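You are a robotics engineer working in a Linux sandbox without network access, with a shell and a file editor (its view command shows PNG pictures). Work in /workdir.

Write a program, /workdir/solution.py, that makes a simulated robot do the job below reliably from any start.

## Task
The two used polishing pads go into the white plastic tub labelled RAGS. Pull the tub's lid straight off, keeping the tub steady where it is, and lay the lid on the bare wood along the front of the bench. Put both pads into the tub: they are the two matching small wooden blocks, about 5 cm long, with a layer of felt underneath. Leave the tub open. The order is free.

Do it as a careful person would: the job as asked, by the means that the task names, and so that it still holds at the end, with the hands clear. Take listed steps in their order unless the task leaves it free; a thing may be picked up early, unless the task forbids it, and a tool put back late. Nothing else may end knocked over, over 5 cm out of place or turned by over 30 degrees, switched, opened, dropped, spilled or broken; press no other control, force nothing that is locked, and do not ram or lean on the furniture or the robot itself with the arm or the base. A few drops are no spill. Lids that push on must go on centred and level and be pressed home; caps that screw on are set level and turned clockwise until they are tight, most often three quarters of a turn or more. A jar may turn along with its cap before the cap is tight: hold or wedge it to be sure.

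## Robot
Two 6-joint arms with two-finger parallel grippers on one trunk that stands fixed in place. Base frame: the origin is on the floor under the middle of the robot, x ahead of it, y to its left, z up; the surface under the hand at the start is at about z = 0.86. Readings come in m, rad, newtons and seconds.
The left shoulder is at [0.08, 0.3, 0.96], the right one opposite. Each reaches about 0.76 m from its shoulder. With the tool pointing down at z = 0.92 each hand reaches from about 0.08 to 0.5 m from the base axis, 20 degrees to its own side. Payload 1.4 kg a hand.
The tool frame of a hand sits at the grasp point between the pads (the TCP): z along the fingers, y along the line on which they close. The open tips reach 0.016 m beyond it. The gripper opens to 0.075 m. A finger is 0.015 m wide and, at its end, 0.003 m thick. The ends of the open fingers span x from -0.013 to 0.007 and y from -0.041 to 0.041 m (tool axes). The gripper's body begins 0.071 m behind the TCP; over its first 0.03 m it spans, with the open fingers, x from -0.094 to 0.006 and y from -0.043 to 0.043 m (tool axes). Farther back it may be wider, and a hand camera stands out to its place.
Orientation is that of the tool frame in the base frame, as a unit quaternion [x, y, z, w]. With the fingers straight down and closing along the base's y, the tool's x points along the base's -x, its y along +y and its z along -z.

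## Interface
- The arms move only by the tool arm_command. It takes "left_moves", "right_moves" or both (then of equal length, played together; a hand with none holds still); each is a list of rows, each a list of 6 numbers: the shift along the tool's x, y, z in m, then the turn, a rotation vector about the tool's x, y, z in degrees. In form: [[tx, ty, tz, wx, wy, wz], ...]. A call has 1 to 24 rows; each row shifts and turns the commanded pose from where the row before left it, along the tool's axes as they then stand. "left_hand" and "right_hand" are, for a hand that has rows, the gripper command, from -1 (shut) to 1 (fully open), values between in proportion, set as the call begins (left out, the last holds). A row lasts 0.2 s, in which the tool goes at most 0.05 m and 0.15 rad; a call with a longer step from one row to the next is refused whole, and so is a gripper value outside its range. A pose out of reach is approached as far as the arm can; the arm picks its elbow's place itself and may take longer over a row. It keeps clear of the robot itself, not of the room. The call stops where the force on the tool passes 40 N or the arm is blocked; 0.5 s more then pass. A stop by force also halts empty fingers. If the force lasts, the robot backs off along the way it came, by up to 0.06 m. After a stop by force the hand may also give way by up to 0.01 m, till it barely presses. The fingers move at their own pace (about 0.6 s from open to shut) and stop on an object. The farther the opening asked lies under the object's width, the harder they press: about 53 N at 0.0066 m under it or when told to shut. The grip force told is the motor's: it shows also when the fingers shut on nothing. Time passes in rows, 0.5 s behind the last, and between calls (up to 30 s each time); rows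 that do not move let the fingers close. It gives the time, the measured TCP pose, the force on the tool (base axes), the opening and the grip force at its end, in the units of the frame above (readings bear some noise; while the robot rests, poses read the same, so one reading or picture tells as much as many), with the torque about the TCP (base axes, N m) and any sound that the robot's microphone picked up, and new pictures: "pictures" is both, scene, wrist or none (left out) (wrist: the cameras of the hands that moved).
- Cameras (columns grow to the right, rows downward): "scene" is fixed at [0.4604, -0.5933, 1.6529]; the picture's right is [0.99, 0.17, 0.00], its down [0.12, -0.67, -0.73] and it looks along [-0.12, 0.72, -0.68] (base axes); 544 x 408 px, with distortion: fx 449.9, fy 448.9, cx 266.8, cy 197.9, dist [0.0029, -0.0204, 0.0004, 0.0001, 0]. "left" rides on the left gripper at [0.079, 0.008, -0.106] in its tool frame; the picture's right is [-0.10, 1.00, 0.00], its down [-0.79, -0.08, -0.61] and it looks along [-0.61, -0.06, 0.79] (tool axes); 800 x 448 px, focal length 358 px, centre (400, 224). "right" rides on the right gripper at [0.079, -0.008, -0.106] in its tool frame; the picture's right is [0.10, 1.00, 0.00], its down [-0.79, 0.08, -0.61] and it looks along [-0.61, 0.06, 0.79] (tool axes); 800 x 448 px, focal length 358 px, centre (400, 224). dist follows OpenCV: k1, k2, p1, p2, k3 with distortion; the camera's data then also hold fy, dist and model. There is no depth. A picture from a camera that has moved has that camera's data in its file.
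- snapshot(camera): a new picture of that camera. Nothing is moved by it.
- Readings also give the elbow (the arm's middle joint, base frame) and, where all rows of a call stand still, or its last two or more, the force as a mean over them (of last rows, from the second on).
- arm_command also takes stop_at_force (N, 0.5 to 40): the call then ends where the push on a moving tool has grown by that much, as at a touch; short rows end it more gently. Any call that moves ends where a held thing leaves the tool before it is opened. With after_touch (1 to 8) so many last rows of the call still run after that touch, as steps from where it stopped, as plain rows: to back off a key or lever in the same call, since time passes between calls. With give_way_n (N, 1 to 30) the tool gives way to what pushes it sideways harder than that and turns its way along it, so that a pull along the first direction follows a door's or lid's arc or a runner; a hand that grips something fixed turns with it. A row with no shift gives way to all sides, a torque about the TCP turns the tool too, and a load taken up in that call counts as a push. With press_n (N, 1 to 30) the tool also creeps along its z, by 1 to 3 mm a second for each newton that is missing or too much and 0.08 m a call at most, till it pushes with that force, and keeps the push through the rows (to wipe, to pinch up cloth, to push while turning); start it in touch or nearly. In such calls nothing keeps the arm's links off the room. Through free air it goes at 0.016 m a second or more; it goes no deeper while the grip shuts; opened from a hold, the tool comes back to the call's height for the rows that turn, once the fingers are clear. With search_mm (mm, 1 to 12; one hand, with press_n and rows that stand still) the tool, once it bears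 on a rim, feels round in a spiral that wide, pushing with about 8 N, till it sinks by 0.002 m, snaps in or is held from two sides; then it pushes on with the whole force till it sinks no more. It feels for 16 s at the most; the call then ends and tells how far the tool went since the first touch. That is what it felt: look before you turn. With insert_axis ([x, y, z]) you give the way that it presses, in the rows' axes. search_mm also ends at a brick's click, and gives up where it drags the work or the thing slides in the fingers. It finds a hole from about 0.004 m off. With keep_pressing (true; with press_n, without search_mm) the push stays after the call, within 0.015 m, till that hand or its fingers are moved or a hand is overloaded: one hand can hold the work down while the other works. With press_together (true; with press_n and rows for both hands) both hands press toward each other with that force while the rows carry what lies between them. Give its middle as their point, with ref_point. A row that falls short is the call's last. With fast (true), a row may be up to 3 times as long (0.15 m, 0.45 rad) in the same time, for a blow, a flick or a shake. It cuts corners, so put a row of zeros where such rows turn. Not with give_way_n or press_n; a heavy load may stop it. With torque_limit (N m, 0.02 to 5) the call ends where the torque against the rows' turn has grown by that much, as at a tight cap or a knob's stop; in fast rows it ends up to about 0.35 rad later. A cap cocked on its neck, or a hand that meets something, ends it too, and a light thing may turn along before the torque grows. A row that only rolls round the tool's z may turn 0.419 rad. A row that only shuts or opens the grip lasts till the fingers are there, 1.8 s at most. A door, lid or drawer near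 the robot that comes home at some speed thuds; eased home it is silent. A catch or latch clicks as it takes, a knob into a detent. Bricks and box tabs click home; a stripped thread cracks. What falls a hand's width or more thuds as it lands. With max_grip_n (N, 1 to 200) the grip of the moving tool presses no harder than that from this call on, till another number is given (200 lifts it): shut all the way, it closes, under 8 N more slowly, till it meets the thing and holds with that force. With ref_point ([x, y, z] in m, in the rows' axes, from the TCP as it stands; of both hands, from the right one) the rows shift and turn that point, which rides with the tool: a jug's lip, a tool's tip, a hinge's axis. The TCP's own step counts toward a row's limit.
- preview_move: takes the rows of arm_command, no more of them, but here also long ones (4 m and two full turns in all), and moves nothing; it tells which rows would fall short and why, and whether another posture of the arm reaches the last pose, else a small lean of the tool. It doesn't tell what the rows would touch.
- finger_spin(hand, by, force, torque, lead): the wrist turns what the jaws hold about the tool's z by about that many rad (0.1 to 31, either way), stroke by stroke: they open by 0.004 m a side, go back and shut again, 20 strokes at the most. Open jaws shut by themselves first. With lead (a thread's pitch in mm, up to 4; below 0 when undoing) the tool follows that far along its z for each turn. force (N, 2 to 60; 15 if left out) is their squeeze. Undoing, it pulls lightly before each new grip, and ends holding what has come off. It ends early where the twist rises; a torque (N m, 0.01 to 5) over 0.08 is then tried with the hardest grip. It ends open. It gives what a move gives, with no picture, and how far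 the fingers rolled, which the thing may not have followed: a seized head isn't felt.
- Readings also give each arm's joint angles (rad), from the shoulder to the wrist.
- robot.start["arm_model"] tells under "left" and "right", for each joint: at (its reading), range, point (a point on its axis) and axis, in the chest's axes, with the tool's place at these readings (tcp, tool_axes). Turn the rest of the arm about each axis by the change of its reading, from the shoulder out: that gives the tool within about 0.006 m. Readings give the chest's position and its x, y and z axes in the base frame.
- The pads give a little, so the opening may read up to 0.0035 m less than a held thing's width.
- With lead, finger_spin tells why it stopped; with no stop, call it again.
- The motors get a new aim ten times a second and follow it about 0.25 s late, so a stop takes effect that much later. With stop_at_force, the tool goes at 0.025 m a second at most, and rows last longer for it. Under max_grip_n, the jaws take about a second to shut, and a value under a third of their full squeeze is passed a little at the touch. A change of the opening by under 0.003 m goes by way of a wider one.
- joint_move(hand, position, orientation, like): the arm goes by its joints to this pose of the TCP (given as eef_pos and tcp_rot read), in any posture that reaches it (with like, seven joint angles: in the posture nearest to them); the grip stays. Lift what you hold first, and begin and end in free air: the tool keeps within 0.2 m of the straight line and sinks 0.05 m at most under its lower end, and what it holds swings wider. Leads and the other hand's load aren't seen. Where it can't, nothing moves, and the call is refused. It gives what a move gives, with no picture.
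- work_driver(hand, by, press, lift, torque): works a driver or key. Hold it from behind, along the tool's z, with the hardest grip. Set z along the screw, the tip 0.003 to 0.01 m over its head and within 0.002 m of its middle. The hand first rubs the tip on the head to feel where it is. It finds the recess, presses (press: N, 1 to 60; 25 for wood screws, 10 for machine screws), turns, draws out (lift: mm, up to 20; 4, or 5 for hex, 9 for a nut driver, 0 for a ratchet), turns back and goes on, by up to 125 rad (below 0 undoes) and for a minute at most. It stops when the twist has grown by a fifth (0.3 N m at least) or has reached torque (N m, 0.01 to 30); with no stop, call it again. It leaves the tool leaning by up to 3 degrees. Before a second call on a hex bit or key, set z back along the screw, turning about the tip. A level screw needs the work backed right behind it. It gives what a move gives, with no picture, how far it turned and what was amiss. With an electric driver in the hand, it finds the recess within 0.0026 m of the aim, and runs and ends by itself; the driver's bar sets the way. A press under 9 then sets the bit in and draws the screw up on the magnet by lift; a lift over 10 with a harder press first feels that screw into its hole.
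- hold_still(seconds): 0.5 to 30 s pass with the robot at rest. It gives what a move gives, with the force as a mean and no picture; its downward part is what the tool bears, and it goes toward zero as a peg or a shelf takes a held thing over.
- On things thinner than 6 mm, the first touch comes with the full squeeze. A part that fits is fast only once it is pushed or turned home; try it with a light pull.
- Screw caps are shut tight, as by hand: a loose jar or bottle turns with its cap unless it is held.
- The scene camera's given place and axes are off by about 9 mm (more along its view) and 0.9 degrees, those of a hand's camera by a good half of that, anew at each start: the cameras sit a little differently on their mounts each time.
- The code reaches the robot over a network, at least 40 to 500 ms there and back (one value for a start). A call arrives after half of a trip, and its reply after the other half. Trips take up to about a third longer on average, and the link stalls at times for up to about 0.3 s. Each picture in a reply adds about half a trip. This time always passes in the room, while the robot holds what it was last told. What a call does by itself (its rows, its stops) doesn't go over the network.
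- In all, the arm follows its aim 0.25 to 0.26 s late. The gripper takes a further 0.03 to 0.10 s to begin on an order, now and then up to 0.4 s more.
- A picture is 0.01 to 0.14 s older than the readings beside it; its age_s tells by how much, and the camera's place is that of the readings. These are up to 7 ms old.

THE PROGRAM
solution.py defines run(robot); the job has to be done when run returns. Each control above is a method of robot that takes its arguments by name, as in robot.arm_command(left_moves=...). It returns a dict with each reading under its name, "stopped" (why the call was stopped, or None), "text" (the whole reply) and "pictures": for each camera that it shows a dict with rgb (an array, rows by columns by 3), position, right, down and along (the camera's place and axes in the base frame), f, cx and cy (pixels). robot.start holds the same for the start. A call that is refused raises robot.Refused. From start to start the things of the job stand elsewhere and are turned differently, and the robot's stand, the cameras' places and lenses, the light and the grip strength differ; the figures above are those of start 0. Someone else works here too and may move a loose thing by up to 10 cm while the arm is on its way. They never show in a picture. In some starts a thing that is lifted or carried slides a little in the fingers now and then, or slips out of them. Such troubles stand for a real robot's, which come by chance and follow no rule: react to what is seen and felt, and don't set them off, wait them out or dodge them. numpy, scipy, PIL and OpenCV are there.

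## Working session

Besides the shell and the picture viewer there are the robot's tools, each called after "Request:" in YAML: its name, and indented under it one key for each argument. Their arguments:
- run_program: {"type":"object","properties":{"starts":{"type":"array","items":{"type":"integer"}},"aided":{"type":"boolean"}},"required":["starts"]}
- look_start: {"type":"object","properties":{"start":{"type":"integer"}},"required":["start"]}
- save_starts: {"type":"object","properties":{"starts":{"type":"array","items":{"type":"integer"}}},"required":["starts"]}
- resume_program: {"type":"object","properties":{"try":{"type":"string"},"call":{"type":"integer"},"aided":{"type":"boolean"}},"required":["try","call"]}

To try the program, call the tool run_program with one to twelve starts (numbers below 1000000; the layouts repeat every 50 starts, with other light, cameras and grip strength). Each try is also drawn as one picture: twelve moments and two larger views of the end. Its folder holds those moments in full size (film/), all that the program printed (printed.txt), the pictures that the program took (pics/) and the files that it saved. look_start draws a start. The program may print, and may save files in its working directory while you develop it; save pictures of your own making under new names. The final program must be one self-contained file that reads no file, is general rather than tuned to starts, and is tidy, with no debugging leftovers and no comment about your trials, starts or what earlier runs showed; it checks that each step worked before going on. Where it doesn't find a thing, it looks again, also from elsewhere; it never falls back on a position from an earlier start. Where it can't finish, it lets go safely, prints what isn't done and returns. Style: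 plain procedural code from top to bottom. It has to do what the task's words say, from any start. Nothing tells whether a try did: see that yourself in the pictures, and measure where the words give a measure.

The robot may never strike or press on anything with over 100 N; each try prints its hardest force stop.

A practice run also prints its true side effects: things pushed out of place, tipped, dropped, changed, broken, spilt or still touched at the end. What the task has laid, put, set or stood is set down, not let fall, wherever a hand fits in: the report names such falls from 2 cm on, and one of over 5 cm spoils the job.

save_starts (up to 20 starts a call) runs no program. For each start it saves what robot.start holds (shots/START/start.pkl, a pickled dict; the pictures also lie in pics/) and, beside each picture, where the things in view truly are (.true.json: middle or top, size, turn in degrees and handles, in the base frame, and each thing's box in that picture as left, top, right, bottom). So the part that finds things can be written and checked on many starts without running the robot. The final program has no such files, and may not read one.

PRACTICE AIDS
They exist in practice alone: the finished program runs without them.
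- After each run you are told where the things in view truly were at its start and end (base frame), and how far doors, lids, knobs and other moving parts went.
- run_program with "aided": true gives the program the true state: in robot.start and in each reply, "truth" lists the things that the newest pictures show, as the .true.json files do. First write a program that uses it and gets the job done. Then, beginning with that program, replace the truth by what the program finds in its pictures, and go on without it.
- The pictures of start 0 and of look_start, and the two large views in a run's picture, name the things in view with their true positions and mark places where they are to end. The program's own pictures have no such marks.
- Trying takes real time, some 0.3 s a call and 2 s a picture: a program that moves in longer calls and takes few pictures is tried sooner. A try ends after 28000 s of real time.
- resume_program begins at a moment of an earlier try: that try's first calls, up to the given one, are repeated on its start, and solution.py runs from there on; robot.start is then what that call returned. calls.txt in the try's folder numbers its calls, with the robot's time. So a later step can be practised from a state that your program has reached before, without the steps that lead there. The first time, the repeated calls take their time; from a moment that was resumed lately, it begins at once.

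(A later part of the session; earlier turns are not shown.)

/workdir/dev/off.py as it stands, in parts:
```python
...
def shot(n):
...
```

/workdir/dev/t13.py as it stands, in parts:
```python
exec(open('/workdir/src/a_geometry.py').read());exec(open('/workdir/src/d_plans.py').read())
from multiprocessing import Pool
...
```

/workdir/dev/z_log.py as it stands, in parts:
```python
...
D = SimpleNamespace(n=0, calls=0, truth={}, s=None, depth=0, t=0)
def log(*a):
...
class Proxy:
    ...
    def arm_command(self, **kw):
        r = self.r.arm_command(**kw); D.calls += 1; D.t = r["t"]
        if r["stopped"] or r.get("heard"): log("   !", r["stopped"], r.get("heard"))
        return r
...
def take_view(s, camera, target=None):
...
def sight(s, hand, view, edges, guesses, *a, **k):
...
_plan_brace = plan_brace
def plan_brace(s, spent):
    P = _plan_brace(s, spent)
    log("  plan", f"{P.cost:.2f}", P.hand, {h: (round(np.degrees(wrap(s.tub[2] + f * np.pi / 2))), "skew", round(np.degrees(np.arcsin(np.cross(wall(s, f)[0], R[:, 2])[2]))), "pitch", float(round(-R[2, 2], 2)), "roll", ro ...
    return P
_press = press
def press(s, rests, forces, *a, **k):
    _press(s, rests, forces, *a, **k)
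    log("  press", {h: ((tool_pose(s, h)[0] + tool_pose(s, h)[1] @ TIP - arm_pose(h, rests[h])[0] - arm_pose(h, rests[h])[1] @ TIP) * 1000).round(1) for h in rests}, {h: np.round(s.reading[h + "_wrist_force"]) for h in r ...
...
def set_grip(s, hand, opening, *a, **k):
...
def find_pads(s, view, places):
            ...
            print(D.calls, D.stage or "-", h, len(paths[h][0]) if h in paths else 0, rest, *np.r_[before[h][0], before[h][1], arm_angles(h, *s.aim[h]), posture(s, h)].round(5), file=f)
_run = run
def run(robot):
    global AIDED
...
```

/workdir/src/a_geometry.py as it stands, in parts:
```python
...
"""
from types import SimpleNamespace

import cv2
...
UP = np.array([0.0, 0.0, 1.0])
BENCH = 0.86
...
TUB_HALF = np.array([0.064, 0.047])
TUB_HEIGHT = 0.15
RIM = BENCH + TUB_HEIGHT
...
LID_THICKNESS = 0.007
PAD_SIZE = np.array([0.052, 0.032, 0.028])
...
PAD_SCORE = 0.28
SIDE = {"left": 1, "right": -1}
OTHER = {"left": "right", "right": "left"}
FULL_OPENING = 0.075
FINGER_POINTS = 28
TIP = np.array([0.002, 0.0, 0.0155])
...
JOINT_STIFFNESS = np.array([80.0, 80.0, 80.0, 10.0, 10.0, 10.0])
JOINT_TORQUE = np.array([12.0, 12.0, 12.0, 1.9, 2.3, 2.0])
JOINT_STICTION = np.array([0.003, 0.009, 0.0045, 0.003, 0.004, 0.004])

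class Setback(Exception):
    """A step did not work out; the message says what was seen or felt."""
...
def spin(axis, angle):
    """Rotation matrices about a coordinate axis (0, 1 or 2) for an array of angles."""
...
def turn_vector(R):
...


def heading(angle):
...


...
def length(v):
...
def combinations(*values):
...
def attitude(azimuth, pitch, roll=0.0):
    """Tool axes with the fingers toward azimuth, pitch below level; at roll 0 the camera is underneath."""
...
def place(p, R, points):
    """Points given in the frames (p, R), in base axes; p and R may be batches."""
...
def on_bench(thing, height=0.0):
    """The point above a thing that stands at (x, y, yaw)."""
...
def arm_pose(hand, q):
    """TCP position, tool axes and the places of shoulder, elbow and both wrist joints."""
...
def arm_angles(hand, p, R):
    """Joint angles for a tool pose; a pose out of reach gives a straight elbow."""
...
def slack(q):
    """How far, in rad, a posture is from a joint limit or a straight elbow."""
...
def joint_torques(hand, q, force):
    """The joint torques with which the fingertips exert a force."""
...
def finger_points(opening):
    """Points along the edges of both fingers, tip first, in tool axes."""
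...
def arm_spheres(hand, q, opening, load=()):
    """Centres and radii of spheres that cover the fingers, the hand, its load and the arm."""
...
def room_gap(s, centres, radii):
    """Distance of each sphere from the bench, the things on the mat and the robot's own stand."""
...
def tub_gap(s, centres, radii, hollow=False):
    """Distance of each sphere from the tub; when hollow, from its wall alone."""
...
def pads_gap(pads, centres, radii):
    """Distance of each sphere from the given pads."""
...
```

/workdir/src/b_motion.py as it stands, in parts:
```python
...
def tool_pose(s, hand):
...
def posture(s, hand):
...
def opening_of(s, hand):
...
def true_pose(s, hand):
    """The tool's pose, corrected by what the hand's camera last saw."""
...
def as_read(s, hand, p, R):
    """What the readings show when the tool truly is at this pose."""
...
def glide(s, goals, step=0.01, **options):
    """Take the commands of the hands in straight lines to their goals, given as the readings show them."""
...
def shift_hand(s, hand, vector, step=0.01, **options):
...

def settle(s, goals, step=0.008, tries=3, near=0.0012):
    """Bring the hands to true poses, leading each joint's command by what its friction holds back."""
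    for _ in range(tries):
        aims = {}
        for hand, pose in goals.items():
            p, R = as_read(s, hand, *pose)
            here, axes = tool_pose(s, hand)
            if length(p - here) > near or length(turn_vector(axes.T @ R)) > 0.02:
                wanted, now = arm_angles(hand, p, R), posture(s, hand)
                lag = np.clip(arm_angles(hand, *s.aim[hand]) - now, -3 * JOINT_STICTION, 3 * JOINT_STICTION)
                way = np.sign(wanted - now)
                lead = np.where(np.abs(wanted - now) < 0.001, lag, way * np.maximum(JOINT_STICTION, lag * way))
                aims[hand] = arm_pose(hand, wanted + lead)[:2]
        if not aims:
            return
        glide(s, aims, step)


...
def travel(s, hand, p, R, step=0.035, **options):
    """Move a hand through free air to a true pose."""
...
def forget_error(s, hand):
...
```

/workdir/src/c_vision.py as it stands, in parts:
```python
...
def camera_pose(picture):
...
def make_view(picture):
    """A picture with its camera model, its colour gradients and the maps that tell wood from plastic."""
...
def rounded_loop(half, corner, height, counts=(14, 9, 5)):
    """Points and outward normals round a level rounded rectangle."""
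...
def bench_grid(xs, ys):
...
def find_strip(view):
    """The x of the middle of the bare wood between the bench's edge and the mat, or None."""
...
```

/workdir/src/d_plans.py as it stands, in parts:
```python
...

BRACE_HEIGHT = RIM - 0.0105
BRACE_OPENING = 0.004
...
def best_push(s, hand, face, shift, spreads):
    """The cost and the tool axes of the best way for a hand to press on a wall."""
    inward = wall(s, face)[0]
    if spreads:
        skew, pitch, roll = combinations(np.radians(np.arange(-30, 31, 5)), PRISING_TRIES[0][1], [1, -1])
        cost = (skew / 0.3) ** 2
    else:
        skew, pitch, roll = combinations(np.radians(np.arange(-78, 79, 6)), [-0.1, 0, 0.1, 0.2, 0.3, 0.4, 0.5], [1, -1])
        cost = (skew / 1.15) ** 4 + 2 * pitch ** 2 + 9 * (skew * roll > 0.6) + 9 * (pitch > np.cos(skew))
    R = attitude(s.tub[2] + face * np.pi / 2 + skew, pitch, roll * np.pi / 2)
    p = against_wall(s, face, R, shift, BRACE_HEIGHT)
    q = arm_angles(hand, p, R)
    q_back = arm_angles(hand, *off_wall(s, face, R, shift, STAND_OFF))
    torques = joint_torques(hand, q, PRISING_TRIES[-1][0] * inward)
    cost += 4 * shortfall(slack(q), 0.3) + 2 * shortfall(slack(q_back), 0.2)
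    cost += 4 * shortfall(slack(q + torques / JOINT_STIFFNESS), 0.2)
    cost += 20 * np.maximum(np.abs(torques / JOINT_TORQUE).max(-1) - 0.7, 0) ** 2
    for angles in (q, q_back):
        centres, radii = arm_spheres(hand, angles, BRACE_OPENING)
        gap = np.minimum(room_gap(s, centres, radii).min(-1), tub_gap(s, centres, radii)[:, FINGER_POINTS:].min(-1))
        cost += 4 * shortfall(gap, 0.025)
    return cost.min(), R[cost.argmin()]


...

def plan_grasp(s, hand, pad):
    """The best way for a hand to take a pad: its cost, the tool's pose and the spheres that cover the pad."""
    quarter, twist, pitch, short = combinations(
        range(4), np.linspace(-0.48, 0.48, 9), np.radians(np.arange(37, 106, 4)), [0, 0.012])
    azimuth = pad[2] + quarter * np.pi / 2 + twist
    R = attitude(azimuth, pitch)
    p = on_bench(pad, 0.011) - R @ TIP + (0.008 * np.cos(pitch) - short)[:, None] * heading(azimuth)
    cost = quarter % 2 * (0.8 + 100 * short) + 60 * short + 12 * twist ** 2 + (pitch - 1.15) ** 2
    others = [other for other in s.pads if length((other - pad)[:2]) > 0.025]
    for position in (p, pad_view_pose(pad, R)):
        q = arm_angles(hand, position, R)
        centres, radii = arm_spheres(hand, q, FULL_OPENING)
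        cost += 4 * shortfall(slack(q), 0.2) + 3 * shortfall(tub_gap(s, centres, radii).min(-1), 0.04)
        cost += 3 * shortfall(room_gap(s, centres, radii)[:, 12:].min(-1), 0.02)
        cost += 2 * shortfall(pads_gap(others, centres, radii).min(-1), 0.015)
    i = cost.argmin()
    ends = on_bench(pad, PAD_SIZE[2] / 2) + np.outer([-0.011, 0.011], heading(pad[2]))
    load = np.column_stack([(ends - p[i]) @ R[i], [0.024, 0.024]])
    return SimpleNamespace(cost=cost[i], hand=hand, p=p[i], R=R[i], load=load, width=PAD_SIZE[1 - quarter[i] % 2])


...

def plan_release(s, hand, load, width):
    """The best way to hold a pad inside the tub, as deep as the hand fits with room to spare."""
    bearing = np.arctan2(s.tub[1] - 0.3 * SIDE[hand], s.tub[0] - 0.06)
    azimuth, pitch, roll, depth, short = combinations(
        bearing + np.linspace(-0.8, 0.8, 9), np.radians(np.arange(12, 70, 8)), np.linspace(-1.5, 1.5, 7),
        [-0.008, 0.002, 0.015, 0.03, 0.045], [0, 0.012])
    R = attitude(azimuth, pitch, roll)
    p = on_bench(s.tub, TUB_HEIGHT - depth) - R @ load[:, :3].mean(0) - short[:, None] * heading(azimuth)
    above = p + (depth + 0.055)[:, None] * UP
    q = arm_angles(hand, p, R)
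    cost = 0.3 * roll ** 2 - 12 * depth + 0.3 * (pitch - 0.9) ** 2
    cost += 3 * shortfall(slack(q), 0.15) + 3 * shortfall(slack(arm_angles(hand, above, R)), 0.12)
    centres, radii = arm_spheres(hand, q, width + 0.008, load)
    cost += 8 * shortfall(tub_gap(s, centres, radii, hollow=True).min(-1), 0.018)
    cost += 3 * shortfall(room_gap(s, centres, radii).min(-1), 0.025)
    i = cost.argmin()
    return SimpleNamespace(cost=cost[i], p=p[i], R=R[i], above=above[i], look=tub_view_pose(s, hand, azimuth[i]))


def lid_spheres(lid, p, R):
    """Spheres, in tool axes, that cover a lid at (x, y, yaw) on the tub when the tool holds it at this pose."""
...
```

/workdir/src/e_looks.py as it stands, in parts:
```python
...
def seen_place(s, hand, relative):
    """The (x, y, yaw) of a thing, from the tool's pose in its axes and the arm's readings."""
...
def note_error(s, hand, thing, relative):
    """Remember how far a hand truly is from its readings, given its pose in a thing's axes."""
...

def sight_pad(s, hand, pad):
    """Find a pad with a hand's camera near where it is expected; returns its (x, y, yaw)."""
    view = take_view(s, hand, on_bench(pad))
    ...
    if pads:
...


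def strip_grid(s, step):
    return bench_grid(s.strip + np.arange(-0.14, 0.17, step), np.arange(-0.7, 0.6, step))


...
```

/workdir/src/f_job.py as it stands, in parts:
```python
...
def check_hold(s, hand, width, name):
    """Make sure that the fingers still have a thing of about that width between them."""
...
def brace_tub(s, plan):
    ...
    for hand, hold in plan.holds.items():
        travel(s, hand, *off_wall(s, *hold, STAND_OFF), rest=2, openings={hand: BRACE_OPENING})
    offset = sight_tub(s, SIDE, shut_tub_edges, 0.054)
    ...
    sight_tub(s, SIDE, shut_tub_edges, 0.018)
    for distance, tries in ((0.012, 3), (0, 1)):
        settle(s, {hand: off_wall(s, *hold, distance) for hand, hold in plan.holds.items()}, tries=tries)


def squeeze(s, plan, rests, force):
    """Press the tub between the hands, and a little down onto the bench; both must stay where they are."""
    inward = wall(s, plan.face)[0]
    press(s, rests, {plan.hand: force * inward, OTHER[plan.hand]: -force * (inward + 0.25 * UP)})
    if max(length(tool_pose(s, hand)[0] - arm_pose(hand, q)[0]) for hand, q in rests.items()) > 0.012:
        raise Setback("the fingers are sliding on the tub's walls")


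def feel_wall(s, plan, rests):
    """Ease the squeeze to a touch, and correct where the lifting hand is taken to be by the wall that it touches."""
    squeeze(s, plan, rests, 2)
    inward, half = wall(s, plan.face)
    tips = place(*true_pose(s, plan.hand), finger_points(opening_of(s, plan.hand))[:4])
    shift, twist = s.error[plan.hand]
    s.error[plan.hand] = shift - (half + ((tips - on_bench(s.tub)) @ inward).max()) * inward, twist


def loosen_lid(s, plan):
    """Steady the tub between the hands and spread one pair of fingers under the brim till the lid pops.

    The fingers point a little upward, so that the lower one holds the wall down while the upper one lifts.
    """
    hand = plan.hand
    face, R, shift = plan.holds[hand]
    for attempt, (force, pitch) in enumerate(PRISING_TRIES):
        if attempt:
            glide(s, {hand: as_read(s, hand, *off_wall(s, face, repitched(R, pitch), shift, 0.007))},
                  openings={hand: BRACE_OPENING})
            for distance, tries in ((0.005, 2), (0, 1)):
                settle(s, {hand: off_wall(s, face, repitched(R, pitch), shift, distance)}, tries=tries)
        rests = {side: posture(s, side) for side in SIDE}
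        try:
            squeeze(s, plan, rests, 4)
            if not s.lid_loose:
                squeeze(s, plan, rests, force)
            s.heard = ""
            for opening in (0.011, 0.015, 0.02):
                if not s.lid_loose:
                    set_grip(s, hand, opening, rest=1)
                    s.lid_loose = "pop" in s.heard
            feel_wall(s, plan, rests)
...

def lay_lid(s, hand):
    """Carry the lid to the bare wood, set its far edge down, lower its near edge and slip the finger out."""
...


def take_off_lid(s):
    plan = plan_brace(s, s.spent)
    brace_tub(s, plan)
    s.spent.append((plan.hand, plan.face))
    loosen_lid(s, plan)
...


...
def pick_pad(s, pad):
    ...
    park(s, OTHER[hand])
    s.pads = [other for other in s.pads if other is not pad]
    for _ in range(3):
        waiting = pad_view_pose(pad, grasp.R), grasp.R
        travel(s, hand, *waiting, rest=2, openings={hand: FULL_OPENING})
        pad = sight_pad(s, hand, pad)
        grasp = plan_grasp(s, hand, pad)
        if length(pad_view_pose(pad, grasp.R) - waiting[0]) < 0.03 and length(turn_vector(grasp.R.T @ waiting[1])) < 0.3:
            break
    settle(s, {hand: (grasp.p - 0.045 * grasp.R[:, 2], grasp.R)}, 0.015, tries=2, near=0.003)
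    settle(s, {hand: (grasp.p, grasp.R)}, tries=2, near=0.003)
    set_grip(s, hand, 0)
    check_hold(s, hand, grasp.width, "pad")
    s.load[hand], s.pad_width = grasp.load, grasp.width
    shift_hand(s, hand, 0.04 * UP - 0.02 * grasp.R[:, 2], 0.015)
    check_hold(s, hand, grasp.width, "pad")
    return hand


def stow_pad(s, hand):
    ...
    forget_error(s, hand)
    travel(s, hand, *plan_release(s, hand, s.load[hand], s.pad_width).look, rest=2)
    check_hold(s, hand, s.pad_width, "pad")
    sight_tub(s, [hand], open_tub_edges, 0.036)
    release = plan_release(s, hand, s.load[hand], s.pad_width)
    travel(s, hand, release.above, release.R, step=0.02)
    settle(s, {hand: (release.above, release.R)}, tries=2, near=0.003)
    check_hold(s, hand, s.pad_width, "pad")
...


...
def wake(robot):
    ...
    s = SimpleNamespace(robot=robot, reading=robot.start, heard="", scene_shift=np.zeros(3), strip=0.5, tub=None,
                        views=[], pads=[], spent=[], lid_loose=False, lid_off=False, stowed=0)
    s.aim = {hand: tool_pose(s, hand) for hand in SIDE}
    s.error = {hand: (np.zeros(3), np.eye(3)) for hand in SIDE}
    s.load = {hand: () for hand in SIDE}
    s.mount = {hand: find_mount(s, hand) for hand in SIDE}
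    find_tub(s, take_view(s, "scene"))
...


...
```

View /workdir/m.png

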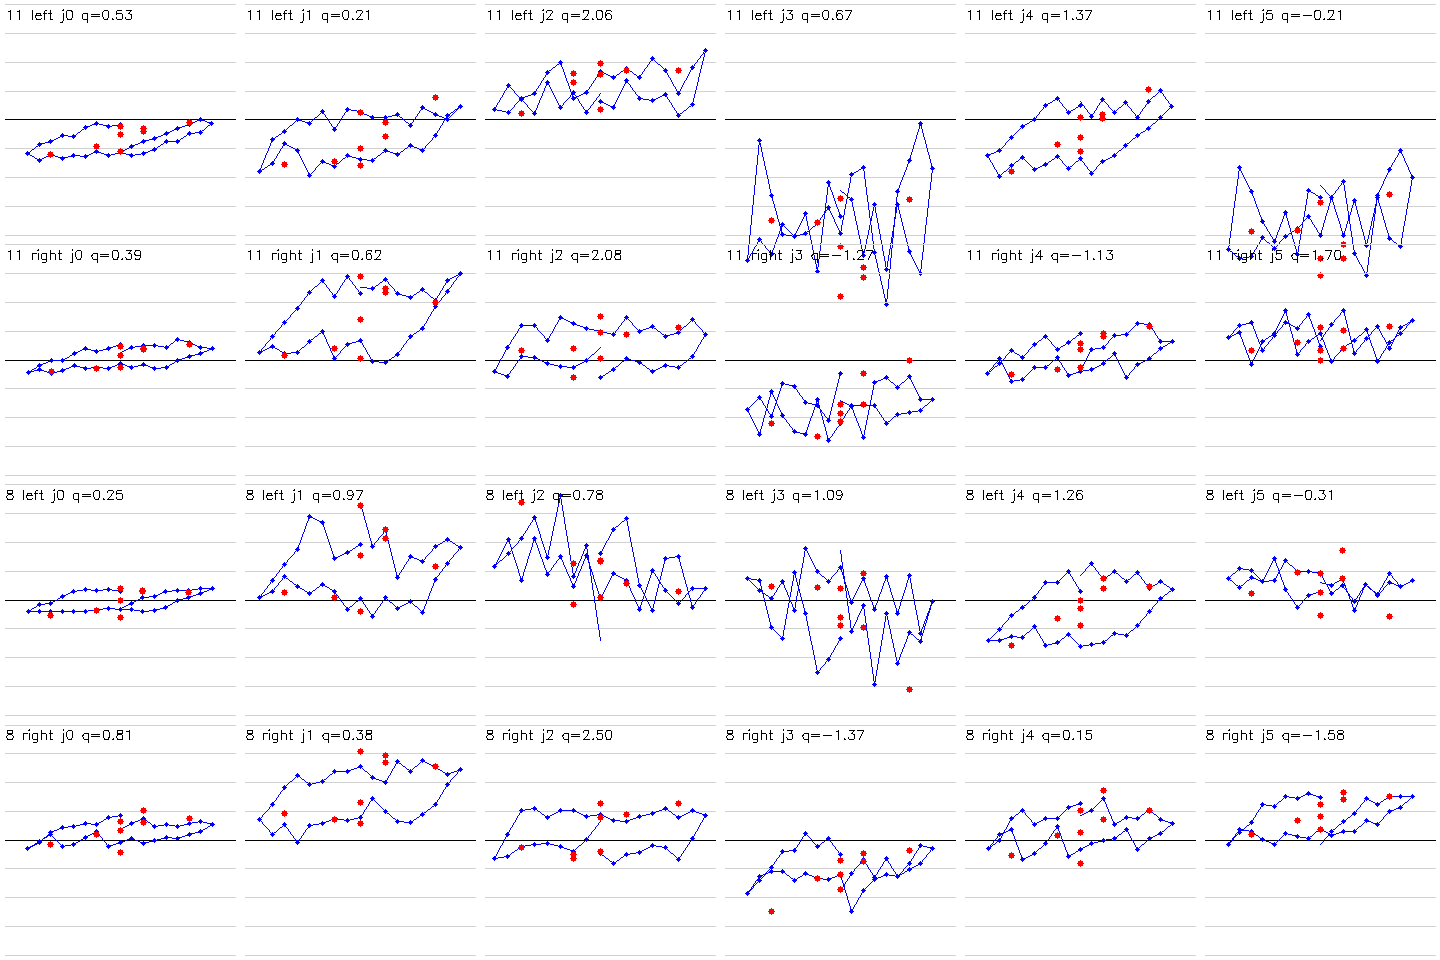

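```bash
cd /workdir; python3 - <<'EOF'
def sub(t, a, b, n=1):
    assert a in t, a
    return t.replace(a, b) if n == 0 else t.replace(a, b, n)
def cut(t, first, last, new):
    a = t.index(first); b = t.index(last, a) if last else len(t)
    return t[:a] + new + t[b:]

p='src/a_geometry.py'; t=open(p).read()
t=sub(t,'from types import SimpleNamespace\n','from collections import namedtuple\nfrom types import SimpleNamespace\n')
t=sub(t,'[0.003, 0.009, 0.0045, 0.003, 0.004, 0.004]','[0.004, 0.01, 0.0055, 0.004, 0.006, 0.004]')
open(p,'w').write(t)

p='src/b_motion.py'; t=open(p).read()
t=cut(t,'def settle(','def press(','''def settle(s, goals, step=0.008, tries=3, near=0.0015):
    """Bring the hands to true poses, leading each joint's command by what its sag and friction hold back."""
    for _ in range(tries):
        aims, before = {}, {}
        for hand, pose in goals.items():
            p, R = as_read(s, hand, *pose)
            here, axes = tool_pose(s, hand)
            if length(p - here) > near or length(turn_vector(axes.T @ R)) > 0.02:
                wanted, before[hand] = arm_angles(hand, p, R), posture(s, hand)
                lag = np.clip(arm_angles(hand, *s.aim[hand]) - before[hand], -0.05, 0.05)
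                s.sag[hand] = np.clip(s.sag[hand], lag - JOINT_STICTION, lag + JOINT_STICTION)
                way = wanted - before[hand]
                lead = np.where(np.abs(way) < 0.0015, lag, s.sag[hand] + np.sign(way) * JOINT_STICTION)
                aims[hand] = arm_pose(hand, wanted + lead)[:2]
        if not aims:
            return
        glide(s, aims, step)
        for hand, q in before.items():
            moved, lag = posture(s, hand) - q, arm_angles(hand, *s.aim[hand]) - posture(s, hand)
            s.sag[hand] = np.where(np.abs(moved) > 0.004, lag - np.sign(moved) * JOINT_STICTION, s.sag[hand])


''')
open(p,'w').write(t)

p='src/d_plans.py'; t=open(p).read()
t=cut(t,'BRACE_HEIGHT =','def plan_release','''PRISING_HEIGHT = RIM - 0.0105
BACKING_HEIGHT = RIM - 0.02
BRACE_OPENING = 0.004
PRISING_TRIES = ((7, -0.06), (10, -0.06), (10, -0.11), (10, -0.01), (13, -0.08), (13, -0.03))
STAND_OFF = 0.09
DEEP_BITE = 0.02
FORK_OPENING = 0.026

Hold = namedtuple("Hold", "face R shift height")


def shortfall(value, wanted):
    return np.maximum(1 - value / wanted, 0) ** 2


def strain(s, hand, p, R, wanted):
    """Zero where the arm takes these true poses with the wanted slack, and growing as the slack runs out."""
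    return shortfall(slack(arm_angles(hand, *as_read(s, hand, p, R))), wanted)


def repitched(hold, pitch):
    """The same hold with the fingers at another pitch."""
    R = hold.R
    return hold._replace(R=attitude(np.arctan2(R[1, 2], R[0, 2]), pitch, np.sign(R[2, 1]) * np.pi / 2))


def wall(s, face):
    """Inward normal of one of the tub's four walls and its distance from the tub's middle."""
    return heading(s.tub[2] + face * np.pi / 2), TUB_HALF[face % 2]


def off_wall(s, hold, distance):
    """The tool's pose with the fingertips that far short of a wall, and the hold's shift to the left of its middle.

    From afar the tool stands a little aside, so that its camera sees more of the tub.
    """
    R = hold.R
    inward, half = wall(s, hold.face)
    left = np.cross(UP, inward)
    corners = (finger_points(BRACE_OPENING)[:4] - TIP) @ np.swapaxes(R, -1, -2)
    lead = (corners @ inward).max(-1, keepdims=True)
    weights = np.exp((corners @ inward - lead) / 0.001)
    offset = (corners @ left * weights).sum(-1, keepdims=True) / weights.sum(-1, keepdims=True)
    touch = on_bench(s.tub, hold.height - BENCH) + (hold.shift - offset) * left - (half + lead) * inward - R @ TIP
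    way = (0.65 * R[..., 2] + 0.35 * inward) * [1, 1, 0]
    return touch - distance * way / length(way)[..., None] + np.clip(distance - 0.02, 0, 0.04) * R[..., 0], R


def best_hold(s, hand, face, shift, prises):
    """The best way for a hand to press on a wall, with its cost."""
    if prises:
        skew, pitch, roll = combinations(np.radians(np.arange(-30, 31, 5)), PRISING_TRIES[0][1], [1, -1])
        cost = (skew / 0.3) ** 2
    else:
        skew, pitch, roll = combinations(np.radians(np.arange(-78, 79, 6)), np.linspace(-0.1, 0.5, 7), [1, -1])
        cost = (skew / 1.15) ** 4 + 2 * pitch ** 2 + 9 * (skew * roll > 0.6) + 9 * (pitch > np.cos(skew))
    R = attitude(s.tub[2] + face * np.pi / 2 + skew, pitch, roll * np.pi / 2)
    hold = Hold(face, R, shift, PRISING_HEIGHT if prises else BACKING_HEIGHT)
    q, q_back = (arm_angles(hand, *off_wall(s, hold, distance)) for distance in (0, STAND_OFF))
    torques = joint_torques(hand, q, PRISING_TRIES[-1][0] * wall(s, face)[0])
    cost += 4 * shortfall(slack(q), 0.3) + 2 * shortfall(slack(q_back), 0.2)
    cost += 4 * shortfall(slack(q + torques / JOINT_STIFFNESS), 0.2)
    cost += 20 * np.maximum(np.abs(torques / JOINT_TORQUE).max(-1) - 0.7, 0) ** 2
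    for angles in (q, q_back):
        centres, radii = arm_spheres(hand, angles, BRACE_OPENING)
        gap = np.minimum(room_gap(s, centres, radii).min(-1), tub_gap(s, centres, radii)[:, FINGER_POINTS:].min(-1))
        cost += 4 * shortfall(gap, 0.025)
    return cost.min(), hold._replace(R=R[cost.argmin()])


def plan_brace(s):
    """Choose the hand that lifts the lid, its wall, and how both hands meet the tub."""
    plans = []
    for hand in SIDE:
        for face in range(4):
            for share in (-1, -0.5, 0, 0.5, 1):
                shift = share * (TUB_HALF[1 - face % 2] - 0.036)
                cost, hold = best_hold(s, hand, face, shift, True)
                back_cost, back_hold = best_hold(s, OTHER[hand], face + 2, -shift, False)
                cost += back_cost + 0.4 * share ** 2 + s.spent.count(hand)
                holds = {hand: hold, OTHER[hand]: back_hold}
                plans.append(SimpleNamespace(cost=cost, hand=hand, inward=wall(s, face)[0], holds=holds))
    return min(plans, key=lambda plan: plan.cost)


def other_pads(s, pad):
    return sorted(s.pads, key=lambda other: length((other - pad)[:2]))[1:]


def plan_grasp(s, hand, pad):
    """The best way for a hand to take a pad: its cost, the tool's pose and the spheres that cover the pad."""
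    quarter, twist, pitch, short = combinations(
        range(4), np.linspace(-0.48, 0.48, 9), np.radians(np.arange(37, 106, 4)), [0, 0.012])
    azimuth = pad[2] + quarter * np.pi / 2 + twist
    R = attitude(azimuth, pitch)
    p = on_bench(pad, 0.011) - R @ TIP + (0.008 * np.cos(pitch) - short)[:, None] * heading(azimuth)
    cost = quarter % 2 * (0.8 + 100 * short) + 60 * short + 12 * twist ** 2 + 2 * (pitch - 1.15) ** 2
    for position in (p, p - 0.06 * R[..., 2]):
        centres, radii = arm_spheres(hand, arm_angles(hand, position, R), FULL_OPENING)
        cost += 4 * strain(s, hand, position, R, 0.25) + 3 * shortfall(tub_gap(s, centres, radii).min(-1), 0.04)
        cost += 3 * shortfall(room_gap(s, centres, radii)[:, 12:].min(-1), 0.02)
        cost += 2 * shortfall(pads_gap(other_pads(s, pad), centres, radii).min(-1), 0.015)
    i = cost.argmin()
    ends = on_bench(pad, PAD_SIZE[2] / 2) + np.outer([-0.011, 0.011], heading(pad[2]))
    return SimpleNamespace(cost=cost[i], hand=hand, p=p[i], R=R[i], azimuth=azimuth[i], pitch=pitch[i],
                           load=np.column_stack([(ends - p[i]) @ R[i], [0.024, 0.024]]),
                           width=PAD_SIZE[1 - quarter[i] % 2])


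def pad_view_pose(s, pad, grasp):
    """A pose near the grasp from which the hand's camera looks well down on the pad."""
    swing, steeper, lift, back = combinations(
        [-0.4, -0.2, 0, 0.2, 0.4], [-0.15, 0, 0.15, 0.3, 0.45], [-0.02, 0, 0.025], [0.09, 0.11, 0.13, 0.15])
    R = attitude(grasp.azimuth + swing, grasp.pitch + steeper)
    p = on_bench(pad, PAD_SIZE[2] / 2) - lift[:, None] * R[..., 0] - back[:, None] * R[..., 2]
    gaze = p + R @ s.mount[grasp.hand][0] - on_bench(pad)
    centres, radii = arm_spheres(grasp.hand, arm_angles(grasp.hand, p, R), FULL_OPENING)
    cost = swing ** 2 + steeper ** 2 + 5 * back + 3 * lift + 10 * shortfall(gaze[:, 2] / length(gaze), 0.65)
    cost += 4 * strain(s, grasp.hand, p, R, 0.2) + 3 * shortfall(tub_gap(s, centres, radii).min(-1), 0.05)
    cost += 3 * shortfall(room_gap(s, centres, radii).min(-1), 0.035)
    return p[cost.argmin()], R[cost.argmin()]


def tub_view_pose(s, hand, azimuth):
    """A pose short of the tub from which the hand's camera sees it beside the fingers and what they hold."""
    back, pitch, swing, aside = combinations(
        [0.12, 0.14, 0.17, 0.2], [0.65, 0.8, 0.95], [-0.5, -0.25, 0, 0.25, 0.5], [-1.2, -0.9, -0.6, 0.6, 0.9, 1.2])
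    R = attitude(azimuth + swing + aside, pitch)
    p = on_bench(s.tub, TUB_HEIGHT + 0.07) - back[:, None] * heading(azimuth + swing)
    loops = np.vstack([rounded_loop(TUB_HALF, 0.018, height, (2, 2, 1))[0] for height in (0, TUB_HEIGHT)])
    eye, axes = s.mount[hand]
    seen = ((place(on_bench(s.tub), spin(2, s.tub[2]), loops) - p[:, None]) @ R - eye) @ axes
    across, down = np.abs(seen[..., 0] / seen[..., 2]), seen[..., 1] / seen[..., 2]
    missed = (across < 0.3 + 1.1 * np.maximum(down, 0)) | (across > 1) | (np.abs(down) > 0.55)
    centres, radii = arm_spheres(hand, arm_angles(hand, p, R), FULL_OPENING)
    cost = 6 * missed.mean(1) + 4 * strain(s, hand, p, R, 0.2) + 5 * back + (swing + aside) ** 2
    cost += 4 * shortfall(tub_gap(s, centres, radii).min(-1), 0.06)
    return p[cost.argmin()], R[cost.argmin()]


''')
t=sub(t,'''    q = arm_angles(hand, p, R)
    cost = 0.3 * roll ** 2 - 12 * depth + 0.3 * (pitch - 0.9) ** 2
    cost += 3 * shortfall(slack(q), 0.15) + 3 * shortfall(slack(arm_angles(hand, above, R)), 0.12)
    centres, radii = arm_spheres(hand, q, width + 0.008, load)
''','''    cost = 0.3 * roll ** 2 - 12 * depth + 0.3 * (pitch - 0.9) ** 2
    cost += 3 * strain(s, hand, p, R, 0.25) + 3 * strain(s, hand, above, R, 0.25)
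    centres, radii = arm_spheres(hand, arm_angles(hand, p, R), width + 0.008, load)
''')
t=sub(t,"above=above[i], look=tub_view_pose(s, hand, azimuth[i]))","above=above[i], azimuth=azimuth[i])")
open(p,'w').write(t)

p='src/e_looks.py'; t=open(p).read()
t=cut(t,'def sight_pad(','def strip_grid','''def sight_pad(s, hand, pad, span):
    """Find a pad with a hand's camera within span of where it is expected; returns its (x, y, yaw)."""
    view = take_view(s, hand, on_bench(pad))
    guesses = [pad]
    if span:
        around = np.arange(-span, span, 0.003)
        guesses = find_pads(s, view, bench_grid(pad[0] + around, pad[1] + around))[:1]
        forget_error(s, hand)
    if guesses:
        score, relative = sight(s, hand, view, pad_edges, guesses, 0.012, np.linspace(-0.03, 0.03, 7))
        if score > PAD_SCORE:
            pad = seen_place(s, hand, relative)
            note_error(s, hand, pad, relative)
            return pad
    raise Setback(f"the {hand} camera does not show the pad where it was expected")


''')
open(p,'w').write(t)

p='src/f_job.py'; t=open(p).read()
t=t.replace("off_wall(s, *hold, ","off_wall(s, hold, ")
t=sub(t,'''    for distance, tries in ((0.012, 3), (0, 1)):
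        settle(s, {hand: off_wall(s, hold, distance) for hand, hold in plan.holds.items()}, tries=tries)
''','')
t=cut(t,'def squeeze(','def lay_lid(','''def squeeze(s, plan, rests, force):
    """Press the tub between the hands, and a little down onto the bench; both must stay where they are."""
    press(s, rests, {plan.hand: force * plan.inward, OTHER[plan.hand]: -force * (plan.inward + 0.25 * UP)})
    if max(length(tool_pose(s, hand)[0] - arm_pose(hand, q)[0]) for hand, q in rests.items()) > 0.012:
        raise Setback("the fingers are sliding on the tub's walls")


def feel_wall(s, hand, face):
    """Correct where a hand is taken to be by the wall that its fingertips touch."""
    inward, half = wall(s, face)
    tips = place(*true_pose(s, hand), finger_points(opening_of(s, hand))[:4])
    shift, twist = s.error[hand]
    s.error[hand] = shift - (half + ((tips - on_bench(s.tub)) @ inward).max()) * inward, twist


def lid_is_loose(s):
    return "pop" in s.heard


def loosen_lid(s, plan):
    """Steady the tub between the hands and spread one pair of fingers under the brim till the lid pops.

    These fingers point a little upward, so that the lower one holds the wall down while the upper one lifts.
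    """
    holds = plan.holds
    for force, pitch in PRISING_TRIES:
        holds = {**holds, plan.hand: repitched(holds[plan.hand], pitch)}
        for distance, tries, near in ((0.009, 3, 0.0015), (0, 2, 0.0025)):
            settle(s, {hand: off_wall(s, hold, distance) for hand, hold in holds.items()}, tries=tries, near=near)
        rests = {hand: posture(s, hand) for hand in SIDE}
        try:
            squeeze(s, plan, rests, 4)
            if not lid_is_loose(s):
                squeeze(s, plan, rests, force)
            for opening in (0.011, 0.015, 0.02):
                if not lid_is_loose(s):
                    set_grip(s, plan.hand, opening, rest=1)
            squeeze(s, plan, rests, 2)
            for hand, hold in holds.items():
                feel_wall(s, hand, hold.face)
        finally:
            press(s, rests, {hand: np.zeros(3) for hand in SIDE})
        if lid_is_loose(s):
            return
        shift_hand(s, plan.hand, -0.008 * plan.inward, rest=0)
        set_grip(s, plan.hand, BRACE_OPENING, rest=1)
    raise Setback("the lid has not come loose")


def lift_lid(s, plan):
    """Pinch the loose lid's brim and pull it straight up, then take it deeper between the fingers."""
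    hand, inward = plan.hand, plan.inward
    hold = repitched(plan.holds[hand], 0)._replace(height=RIM + LID_THICKNESS / 2)
    R = hold.R
    shift_hand(s, hand, -0.02 * inward, 0.007, rest=0)
    glide(s, {hand: as_read(s, hand, *off_wall(s, hold, 0.02))}, openings={hand: FORK_OPENING})
    for distance in (0.01, -0.0015):
        settle(s, {hand: off_wall(s, hold, distance)}, tries=2)
    set_grip(s, hand, 0)
    check_hold(s, hand, LID_THICKNESS, "lid")
    p = true_pose(s, hand)[0]
    shift_hand(s, hand, 0.025 * UP)
    check_hold(s, hand, LID_THICKNESS, "lid")
    s.lid_off = True
    shift_hand(s, hand, -0.022 * inward, rest=0)
    settle(s, {hand: (p - 0.022 * inward + 0.001 * UP, R)}, tries=2)
    set_grip(s, hand, FORK_OPENING)
    settle(s, {hand: (p - 0.006 * inward, R)}, tries=2)
    set_grip(s, hand, 0)
    check_hold(s, hand, LID_THICKNESS, "lid")
    s.load[hand] = lid_spheres(s.tub - 0.022 * inward, *true_pose(s, hand))
    s.lid_grip = spin(2, -s.tub[2] - hold.face * np.pi / 2) @ R, hold.face, hold.shift
    shift_hand(s, hand, 0.035 * UP)
    check_hold(s, hand, LID_THICKNESS, "lid")


''')
t=sub(t,"plan_brace(s, s.spent)","plan_brace(s)")
t=sub(t,"s.spent.append((plan.hand, plan.face))","s.spent.append(plan.hand)")
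t=cut(t,"    s.pads = [other for other in s.pads if other is not pad]","    check_hold(s, hand, grasp.width",'''    for _ in range(3):
        travel(s, hand, *pad_view_pose(s, pad, grasp), rest=2, openings={hand: FULL_OPENING})
        expected, earlier = pad, grasp
        pad = sight_pad(s, hand, pad, 0.07)
        grasp = plan_grasp(s, hand, pad)
        if length((pad - expected)[:2]) < 0.045 and length(turn_vector(grasp.R.T @ earlier.R)) < 0.5:
            break
    settle(s, {hand: (grasp.p - 0.05 * grasp.R[:, 2], grasp.R)}, 0.015, tries=2, near=0.005)
    pad = sight_pad(s, hand, pad, 0)
    grasp = plan_grasp(s, hand, pad, grasp)
    s.pads = other_pads(s, pad)
    settle(s, {hand: (grasp.p - 0.035 * grasp.R[:, 2], grasp.R)}, tries=1, near=0.003)
    settle(s, {hand: (grasp.p, grasp.R)}, tries=2, near=0.003)
    set_grip(s, hand, 0)
''')
t=sub(t,"    travel(s, hand, *plan_release(s, hand, s.load[hand], s.pad_width).look, rest=2)\n",
"    release = plan_release(s, hand, s.load[hand], s.pad_width)\n    travel(s, hand, *tub_view_pose(s, hand, release.azimuth), rest=2)\n")
t=sub(t,"lid_loose=False, ","")
t=sub(t,"    s.load = {hand: () for hand in SIDE}\n","    s.sag = {hand: np.zeros(6) for hand in SIDE}\n    s.load = {hand: () for hand in SIDE}\n")
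open(p,'w').write(t)

p='src/d_plans.py'; t=open(p).read()
t=sub(t,'''def plan_grasp(s, hand, pad):
    """The best way for a hand to take a pad: its cost, the tool's pose and the spheres that cover the pad."""''','''def plan_grasp(s, hand, pad, like=None):
    """The best way for a hand to take a pad, much like an earlier grasp if one is given."""''')
t=sub(t,'''    for position in (p, p - 0.06 * R[..., 2]):''','''    if like:
        cost += 100 * np.maximum(length(turn_vector(like.R.T @ R)) - 0.15, 0)
    for position in (p, p - 0.06 * R[..., 2]):''')
open(p,'w').write(t)

p='dev/z_log.py'; t=open(p).read()
t=sub(t,"def plan_brace(s, spent):\n    P = _plan_brace(s, spent)","def plan_brace(s):\n    P = _plan_brace(s)")
t=sub(t,"for h, (f, R, sh) in","for h, (f, R, sh, _) in")
t=sub(t,'''_run = run
''','''_settle = settle
def settle(s, goals, *a, **k):
    n = D.calls; _settle(s, goals, *a, **k)
    log("  settle", D.calls - n, {h: ((true_pose(s, h)[0] - g[0]) * 1000).round() for h, g in goals.items()})
_plan_grasp = plan_grasp
def plan_grasp(s, hand, *a):
    g = _plan_grasp(s, hand, *a); log("  grasp", hand, f"cost {g.cost:.2f} az {g.azimuth:.2f} pitch {g.pitch:.2f} w {g.width}"); return g
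_plan_release = plan_release
def plan_release(s, hand, *a):
    g = _plan_release(s, hand, *a); log("  release", hand, f"cost {g.cost:.2f} depth {g.above[2] - g.p[2] - 0.055:.3f} pitch {-np.arcsin(g.R[2, 2]):.2f}"); return g
_run = run
''')
t=sub(t,'''        if r["stopped"] or r.get("heard"): log(''','''        if "out of reach" in r["text"]: log("   !", [l for l in r["text"].splitlines() if "out of reach" in l])
        if r["stopped"] or r.get("heard"): log(''')
open(p,'w').write(t)
EOF
dev/build.sh dev/z_log.py
cat > dev/t30.py <<'EOF'
exec(open('/workdir/dev/off.py').read())
# offline sanity of planners on all shown layouts
for n in range(30):
    st,T=shot(n)
    s=SimpleNamespace(tub=T['white tub'],strip=[0.455,0.505,0.605][0],spent=[],error={h:(np.zeros(3),np.eye(3)) for h in SIDE},views=[])
    s.pads=[T[k] for k in ('felt oil pad','felt wax pad') if k in T]
    s.strip=find_strip(make_view(st['pictures']['scene']))
    s.mount={}
    for h in SIDE:
        pic=st['pictures'][h];c=camera_pose(pic);p=np.array(st[h+'_eef_pos']);R=Rotation.from_quat(st[h+'_tcp_rot']).as_matrix();s.mount[h]=((c[0]-p)@R,R.T@c[1])
    P=plan_brace(s);out=f'{n} brace {P.cost:.1f} {P.hand[0]}'
    for pad in s.pads:
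        gs=[plan_grasp(s,h,pad) for h in SIDE];rs=[plan_release(s,g.hand,g.load,g.width) for g in gs];i=np.argmin([g.cost+r.cost for g,r in zip(gs,rs)]);g,r=gs[i],rs[i]
        p,R=pad_view_pose(s,pad,g);gz=p+R@s.mount[g.hand][0]-on_bench(pad)
        tp,tR=tub_view_pose(s,g.hand,r.azimuth)
        loc=((on_bench(s.tub,0.1)-tp)@tR-s.mount[g.hand][0])@s.mount[g.hand][1]
        out+=f' | {g.hand[0]} g{g.cost:.1f} p{np.degrees(g.pitch):.0f} w{g.width*1000:.0f} el{np.degrees(np.arcsin(gz[2]/length(gz))):.0f} sl{slack(arm_angles(g.hand,p,R)):.2f} r{r.cost:.1f} d{(r.above[2]-r.p[2]-0.055)*1000:.0f} uv{(loc[:2]/loc[2]).round(2)} sl{slack(arm_angles(g.hand,tp,tR)):.2f}'
    print(out)
EOF
OMP_NUM_THREADS=1 python3 dev/t30.py
```

```text
1445 solution.py
0 brace 0.1 r | r g0.0 p65 w32 el41 sl0.25 r0.2 d-8 uv[ 0.52 -0.23] sl0.29 | l g0.0 p65 w32 el41 sl0.59 r-0.0 d2 uv[-0.55 -0.32] sl0.27
1 brace 1.9 l | r g0.0 p65 w32 el41 sl0.32 r-0.0 d2 uv[ 0.52 -0.24] sl0.28 | l g0.6 p57 w32 el37 sl0.71 r-0.0 d2 uv[ 0.57 -0.33] sl0.26
2 brace 0.5 r | r g0.0 p65 w32 el41 sl0.62 r0.1 d-8 uv[-0.58 -0.33] sl0.21 | r g0.0 p65 w32 el41 sl0.79 r0.1 d-8 uv[-0.58 -0.33] sl0.21
3 brace 0.5 l | r g0.8 p65 w52 el41 sl0.59 r-0.0 d2 uv[-0.57 -0.33] sl0.24 | r g0.0 p65 w32 el41 sl0.68 r0.2 d-8 uv[ 0.52 -0.23] sl0.33
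4 brace 3.2 r | r g0.0 p65 w32 el41 sl0.61 r0.3 d-8 uv[ 0.55 -0.32] sl0.56 | l g0.0 p65 w32 el41 sl0.37 r-0.1 d15 uv[-0.52 -0.23] sl0.33
5 brace 0.2 r | r g0.0 p65 w32 el41 sl0.75 r0.1 d-8 uv[ 0.52 -0.24] sl0.21 | r g0.1 p53 w32 el38 sl0.47 r0.1 d-8 uv[ 0.52 -0.24] sl0.21
6 brace 0.1 l | r g1.5 p45 w32 el40 sl0.77 r-0.0 d2 uv[ 0.52 -0.24] sl0.29 | r g0.2 p49 w32 el42 sl0.57 r-0.0 d2 uv[ 0.52 -0.24] sl0.29
7 brace 0.2 r | r g0.0 p65 w32 el41 sl0.46 r0.2 d-8 uv[-0.58 -0.34] sl0.33 | l g0.0 p65 w32 el41 sl0.65 r-0.0 d2 uv[-0.52 -0.23] sl0.22
8 brace 1.6 r | r g0.4 p73 w32 el48 sl0.34 r0.0 d2 uv[ 0.52 -0.23] sl0.34 | r g0.0 p65 w32 el41 sl0.60 r0.0 d2 uv[ 0.52 -0.23] sl0.34
9 brace 0.5 r | r g0.0 p65 w32 el41 sl0.55 r0.0 d2 uv[ 0.52 -0.24] sl0.39 | l g0.0 p65 w32 el41 sl0.67 r0.1 d-8 uv[ 0.57 -0.34] sl0.28
10 brace 0.2 r | l g1.6 p41 w52 el34 sl0.27 r-0.2 d30 uv[-0.55 -0.32] sl0.37 | l g1.0 p49 w52 el37 sl0.47 r-0.2 d30 uv[-0.55 -0.32] sl0.37
11 brace 0.2 r | l g0.1 p53 w32 el41 sl0.42 r-0.2 d15 uv[-0.52 -0.24] sl0.38 | r g0.0 p65 w32 el41 sl0.26 r0.2 d-8 uv[ 0.52 -0.23] sl0.20
12 brace 0.5 r | r g0.4 p49 w32 el38 sl0.30 r0.4 d-8 uv[ 0.55 -0.32] sl0.37 | l g0.3 p57 w32 el38 sl0.53 r-0.2 d15 uv[-0.52 -0.23] sl0.51
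13 brace 0.9 l | r g0.2 p49 w32 el38 sl0.41 r0.0 d2 uv[ 0.51 -0.23] sl0.24 | l g0.2 p49 w32 el42 sl0.21 r-0.0 d2 uv[-0.52 -0.23] sl0.29
14 brace 0.1 r | r g3.7 p41 w32 el34 sl0.23 r0.9 d-8 uv[ 0.52 -0.23] sl0.27 | r g0.0 p65 w32 el41 sl0.51 r0.2 d-8 uv[ 0.55 -0.32] sl0.37
15 brace 3.5 r | r g0.0 p65 w32 el41 sl0.20 r-0.0 d2 uv[-0.57 -0.34] sl0.33 | r g0.8 p61 w52 el45 sl0.61 r-0.2 d15 uv[-0.57 -0.34] sl0.43
16 brace 0.5 r | r g0.8 p65 w52 el41 sl0.68 r-0.0 d2 uv[ 0.52 -0.23] sl0.49 | l g0.0 p65 w32 el41 sl0.51 r-0.2 d15 uv[-0.52 -0.24] sl0.43
17 brace 0.3 r | l g0.2 p49 w32 el40 sl0.21 r-0.2 d15 uv[-0.52 -0.23] sl0.43 | r g0.3 p53 w32 el38 sl0.32 r0.3 d-8 uv[-0.57 -0.34] sl0.35
18 brace 0.9 r | r g0.1 p57 w32 el41 sl0.69 r-0.0 d2 uv[ 0.51 -0.23] sl0.44 | r g0.0 p65 w32 el41 sl0.29 r-0.0 d2 uv[ 0.51 -0.23] sl0.44
19 brace 0.2 l | r g0.5 p45 w32 el38 sl0.30 r-0.1 d15 uv[ 0.52 -0.24] sl0.44 | r g0.1 p53 w32 el38 sl0.56 r-0.1 d15 uv[ 0.52 -0.24] sl0.44
20 brace 0.2 r | r g1.2 p53 w52 el38 sl0.37 r0.2 d-8 uv[ 0.52 -0.24] sl0.23 | r g0.0 p65 w32 el41 sl0.23 r0.1 d2 uv[ 0.52 -0.24] sl0.41
21 brace 2.0 l | r g0.0 p65 w32 el41 sl0.78 r-0.2 d15 uv[ 0.52 -0.24] sl0.51 | r g2.1 p53 w32 el38 sl0.25 r-0.2 d15 uv[ 0.52 -0.24] sl0.51
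22 brace 0.6 r | l g0.0 p57 w32 el41 sl0.28 r-0.2 d15 uv[-0.52 -0.23] sl0.50 | l g1.0 p49 w52 el37 sl0.39 r0.0 d2 uv[ 0.57 -0.34] sl0.34
23 brace 1.1 r | r g0.9 p57 w52 el41 sl0.66 r0.1 d-8 uv[-0.57 -0.33] sl0.41 | r g0.0 p61 w32 el45 sl0.67 r-0.0 d2 uv[ 0.52 -0.23] sl0.50
24 brace 1.6 r | r g0.7 p41 w32 el39 sl0.23 r0.2 d-8 uv[ 0.52 -0.23] sl0.26 | l g0.1 p53 w32 el37 sl0.35 r-0.0 d2 uv[ 0.58 -0.34] sl0.29
25 brace 2.1 l | r g1.1 p45 w52 el38 sl0.82 r-0.1 d15 uv[-0.57 -0.33] sl0.42 | r g0.0 p65 w32 el41 sl0.45 r-0.0 d2 uv[ 0.51 -0.23] sl0.21
26 brace 2.8 r | r g0.0 p65 w32 el41 sl0.49 r0.2 d-8 uv[-0.57 -0.34] sl0.23 | r g0.0 p65 w32 el41 sl0.51 r0.2 d-8 uv[-0.57 -0.34] sl0.23
27 brace 0.1 r | r g0.2 p61 w32 el45 sl0.40 r0.1 d-8 uv[-0.57 -0.34] sl0.22 | r g0.8 p61 w52 el37 sl0.60 r0.1 d-8 uv[ 0.52 -0.23] sl0.22
28 brace 0.5 r | r g0.8 p65 w52 el41 sl0.68 r0.2 d-8 uv[ 0.52 -0.23] sl0.40 | r g0.0 p65 w32 el41 sl0.80 r0.1 d2 uv[-0.58 -0.34] sl0.42
29 brace 0.2 r | r g0.0 p65 w32 el41 sl0.69 r0.1 d-8 uv[ 0.52 -0.23] sl0.18 | l g0.0 p61 w32 el37 sl0.57 r-0.0 d2 uv[-0.55 -0.32] sl0.28
```

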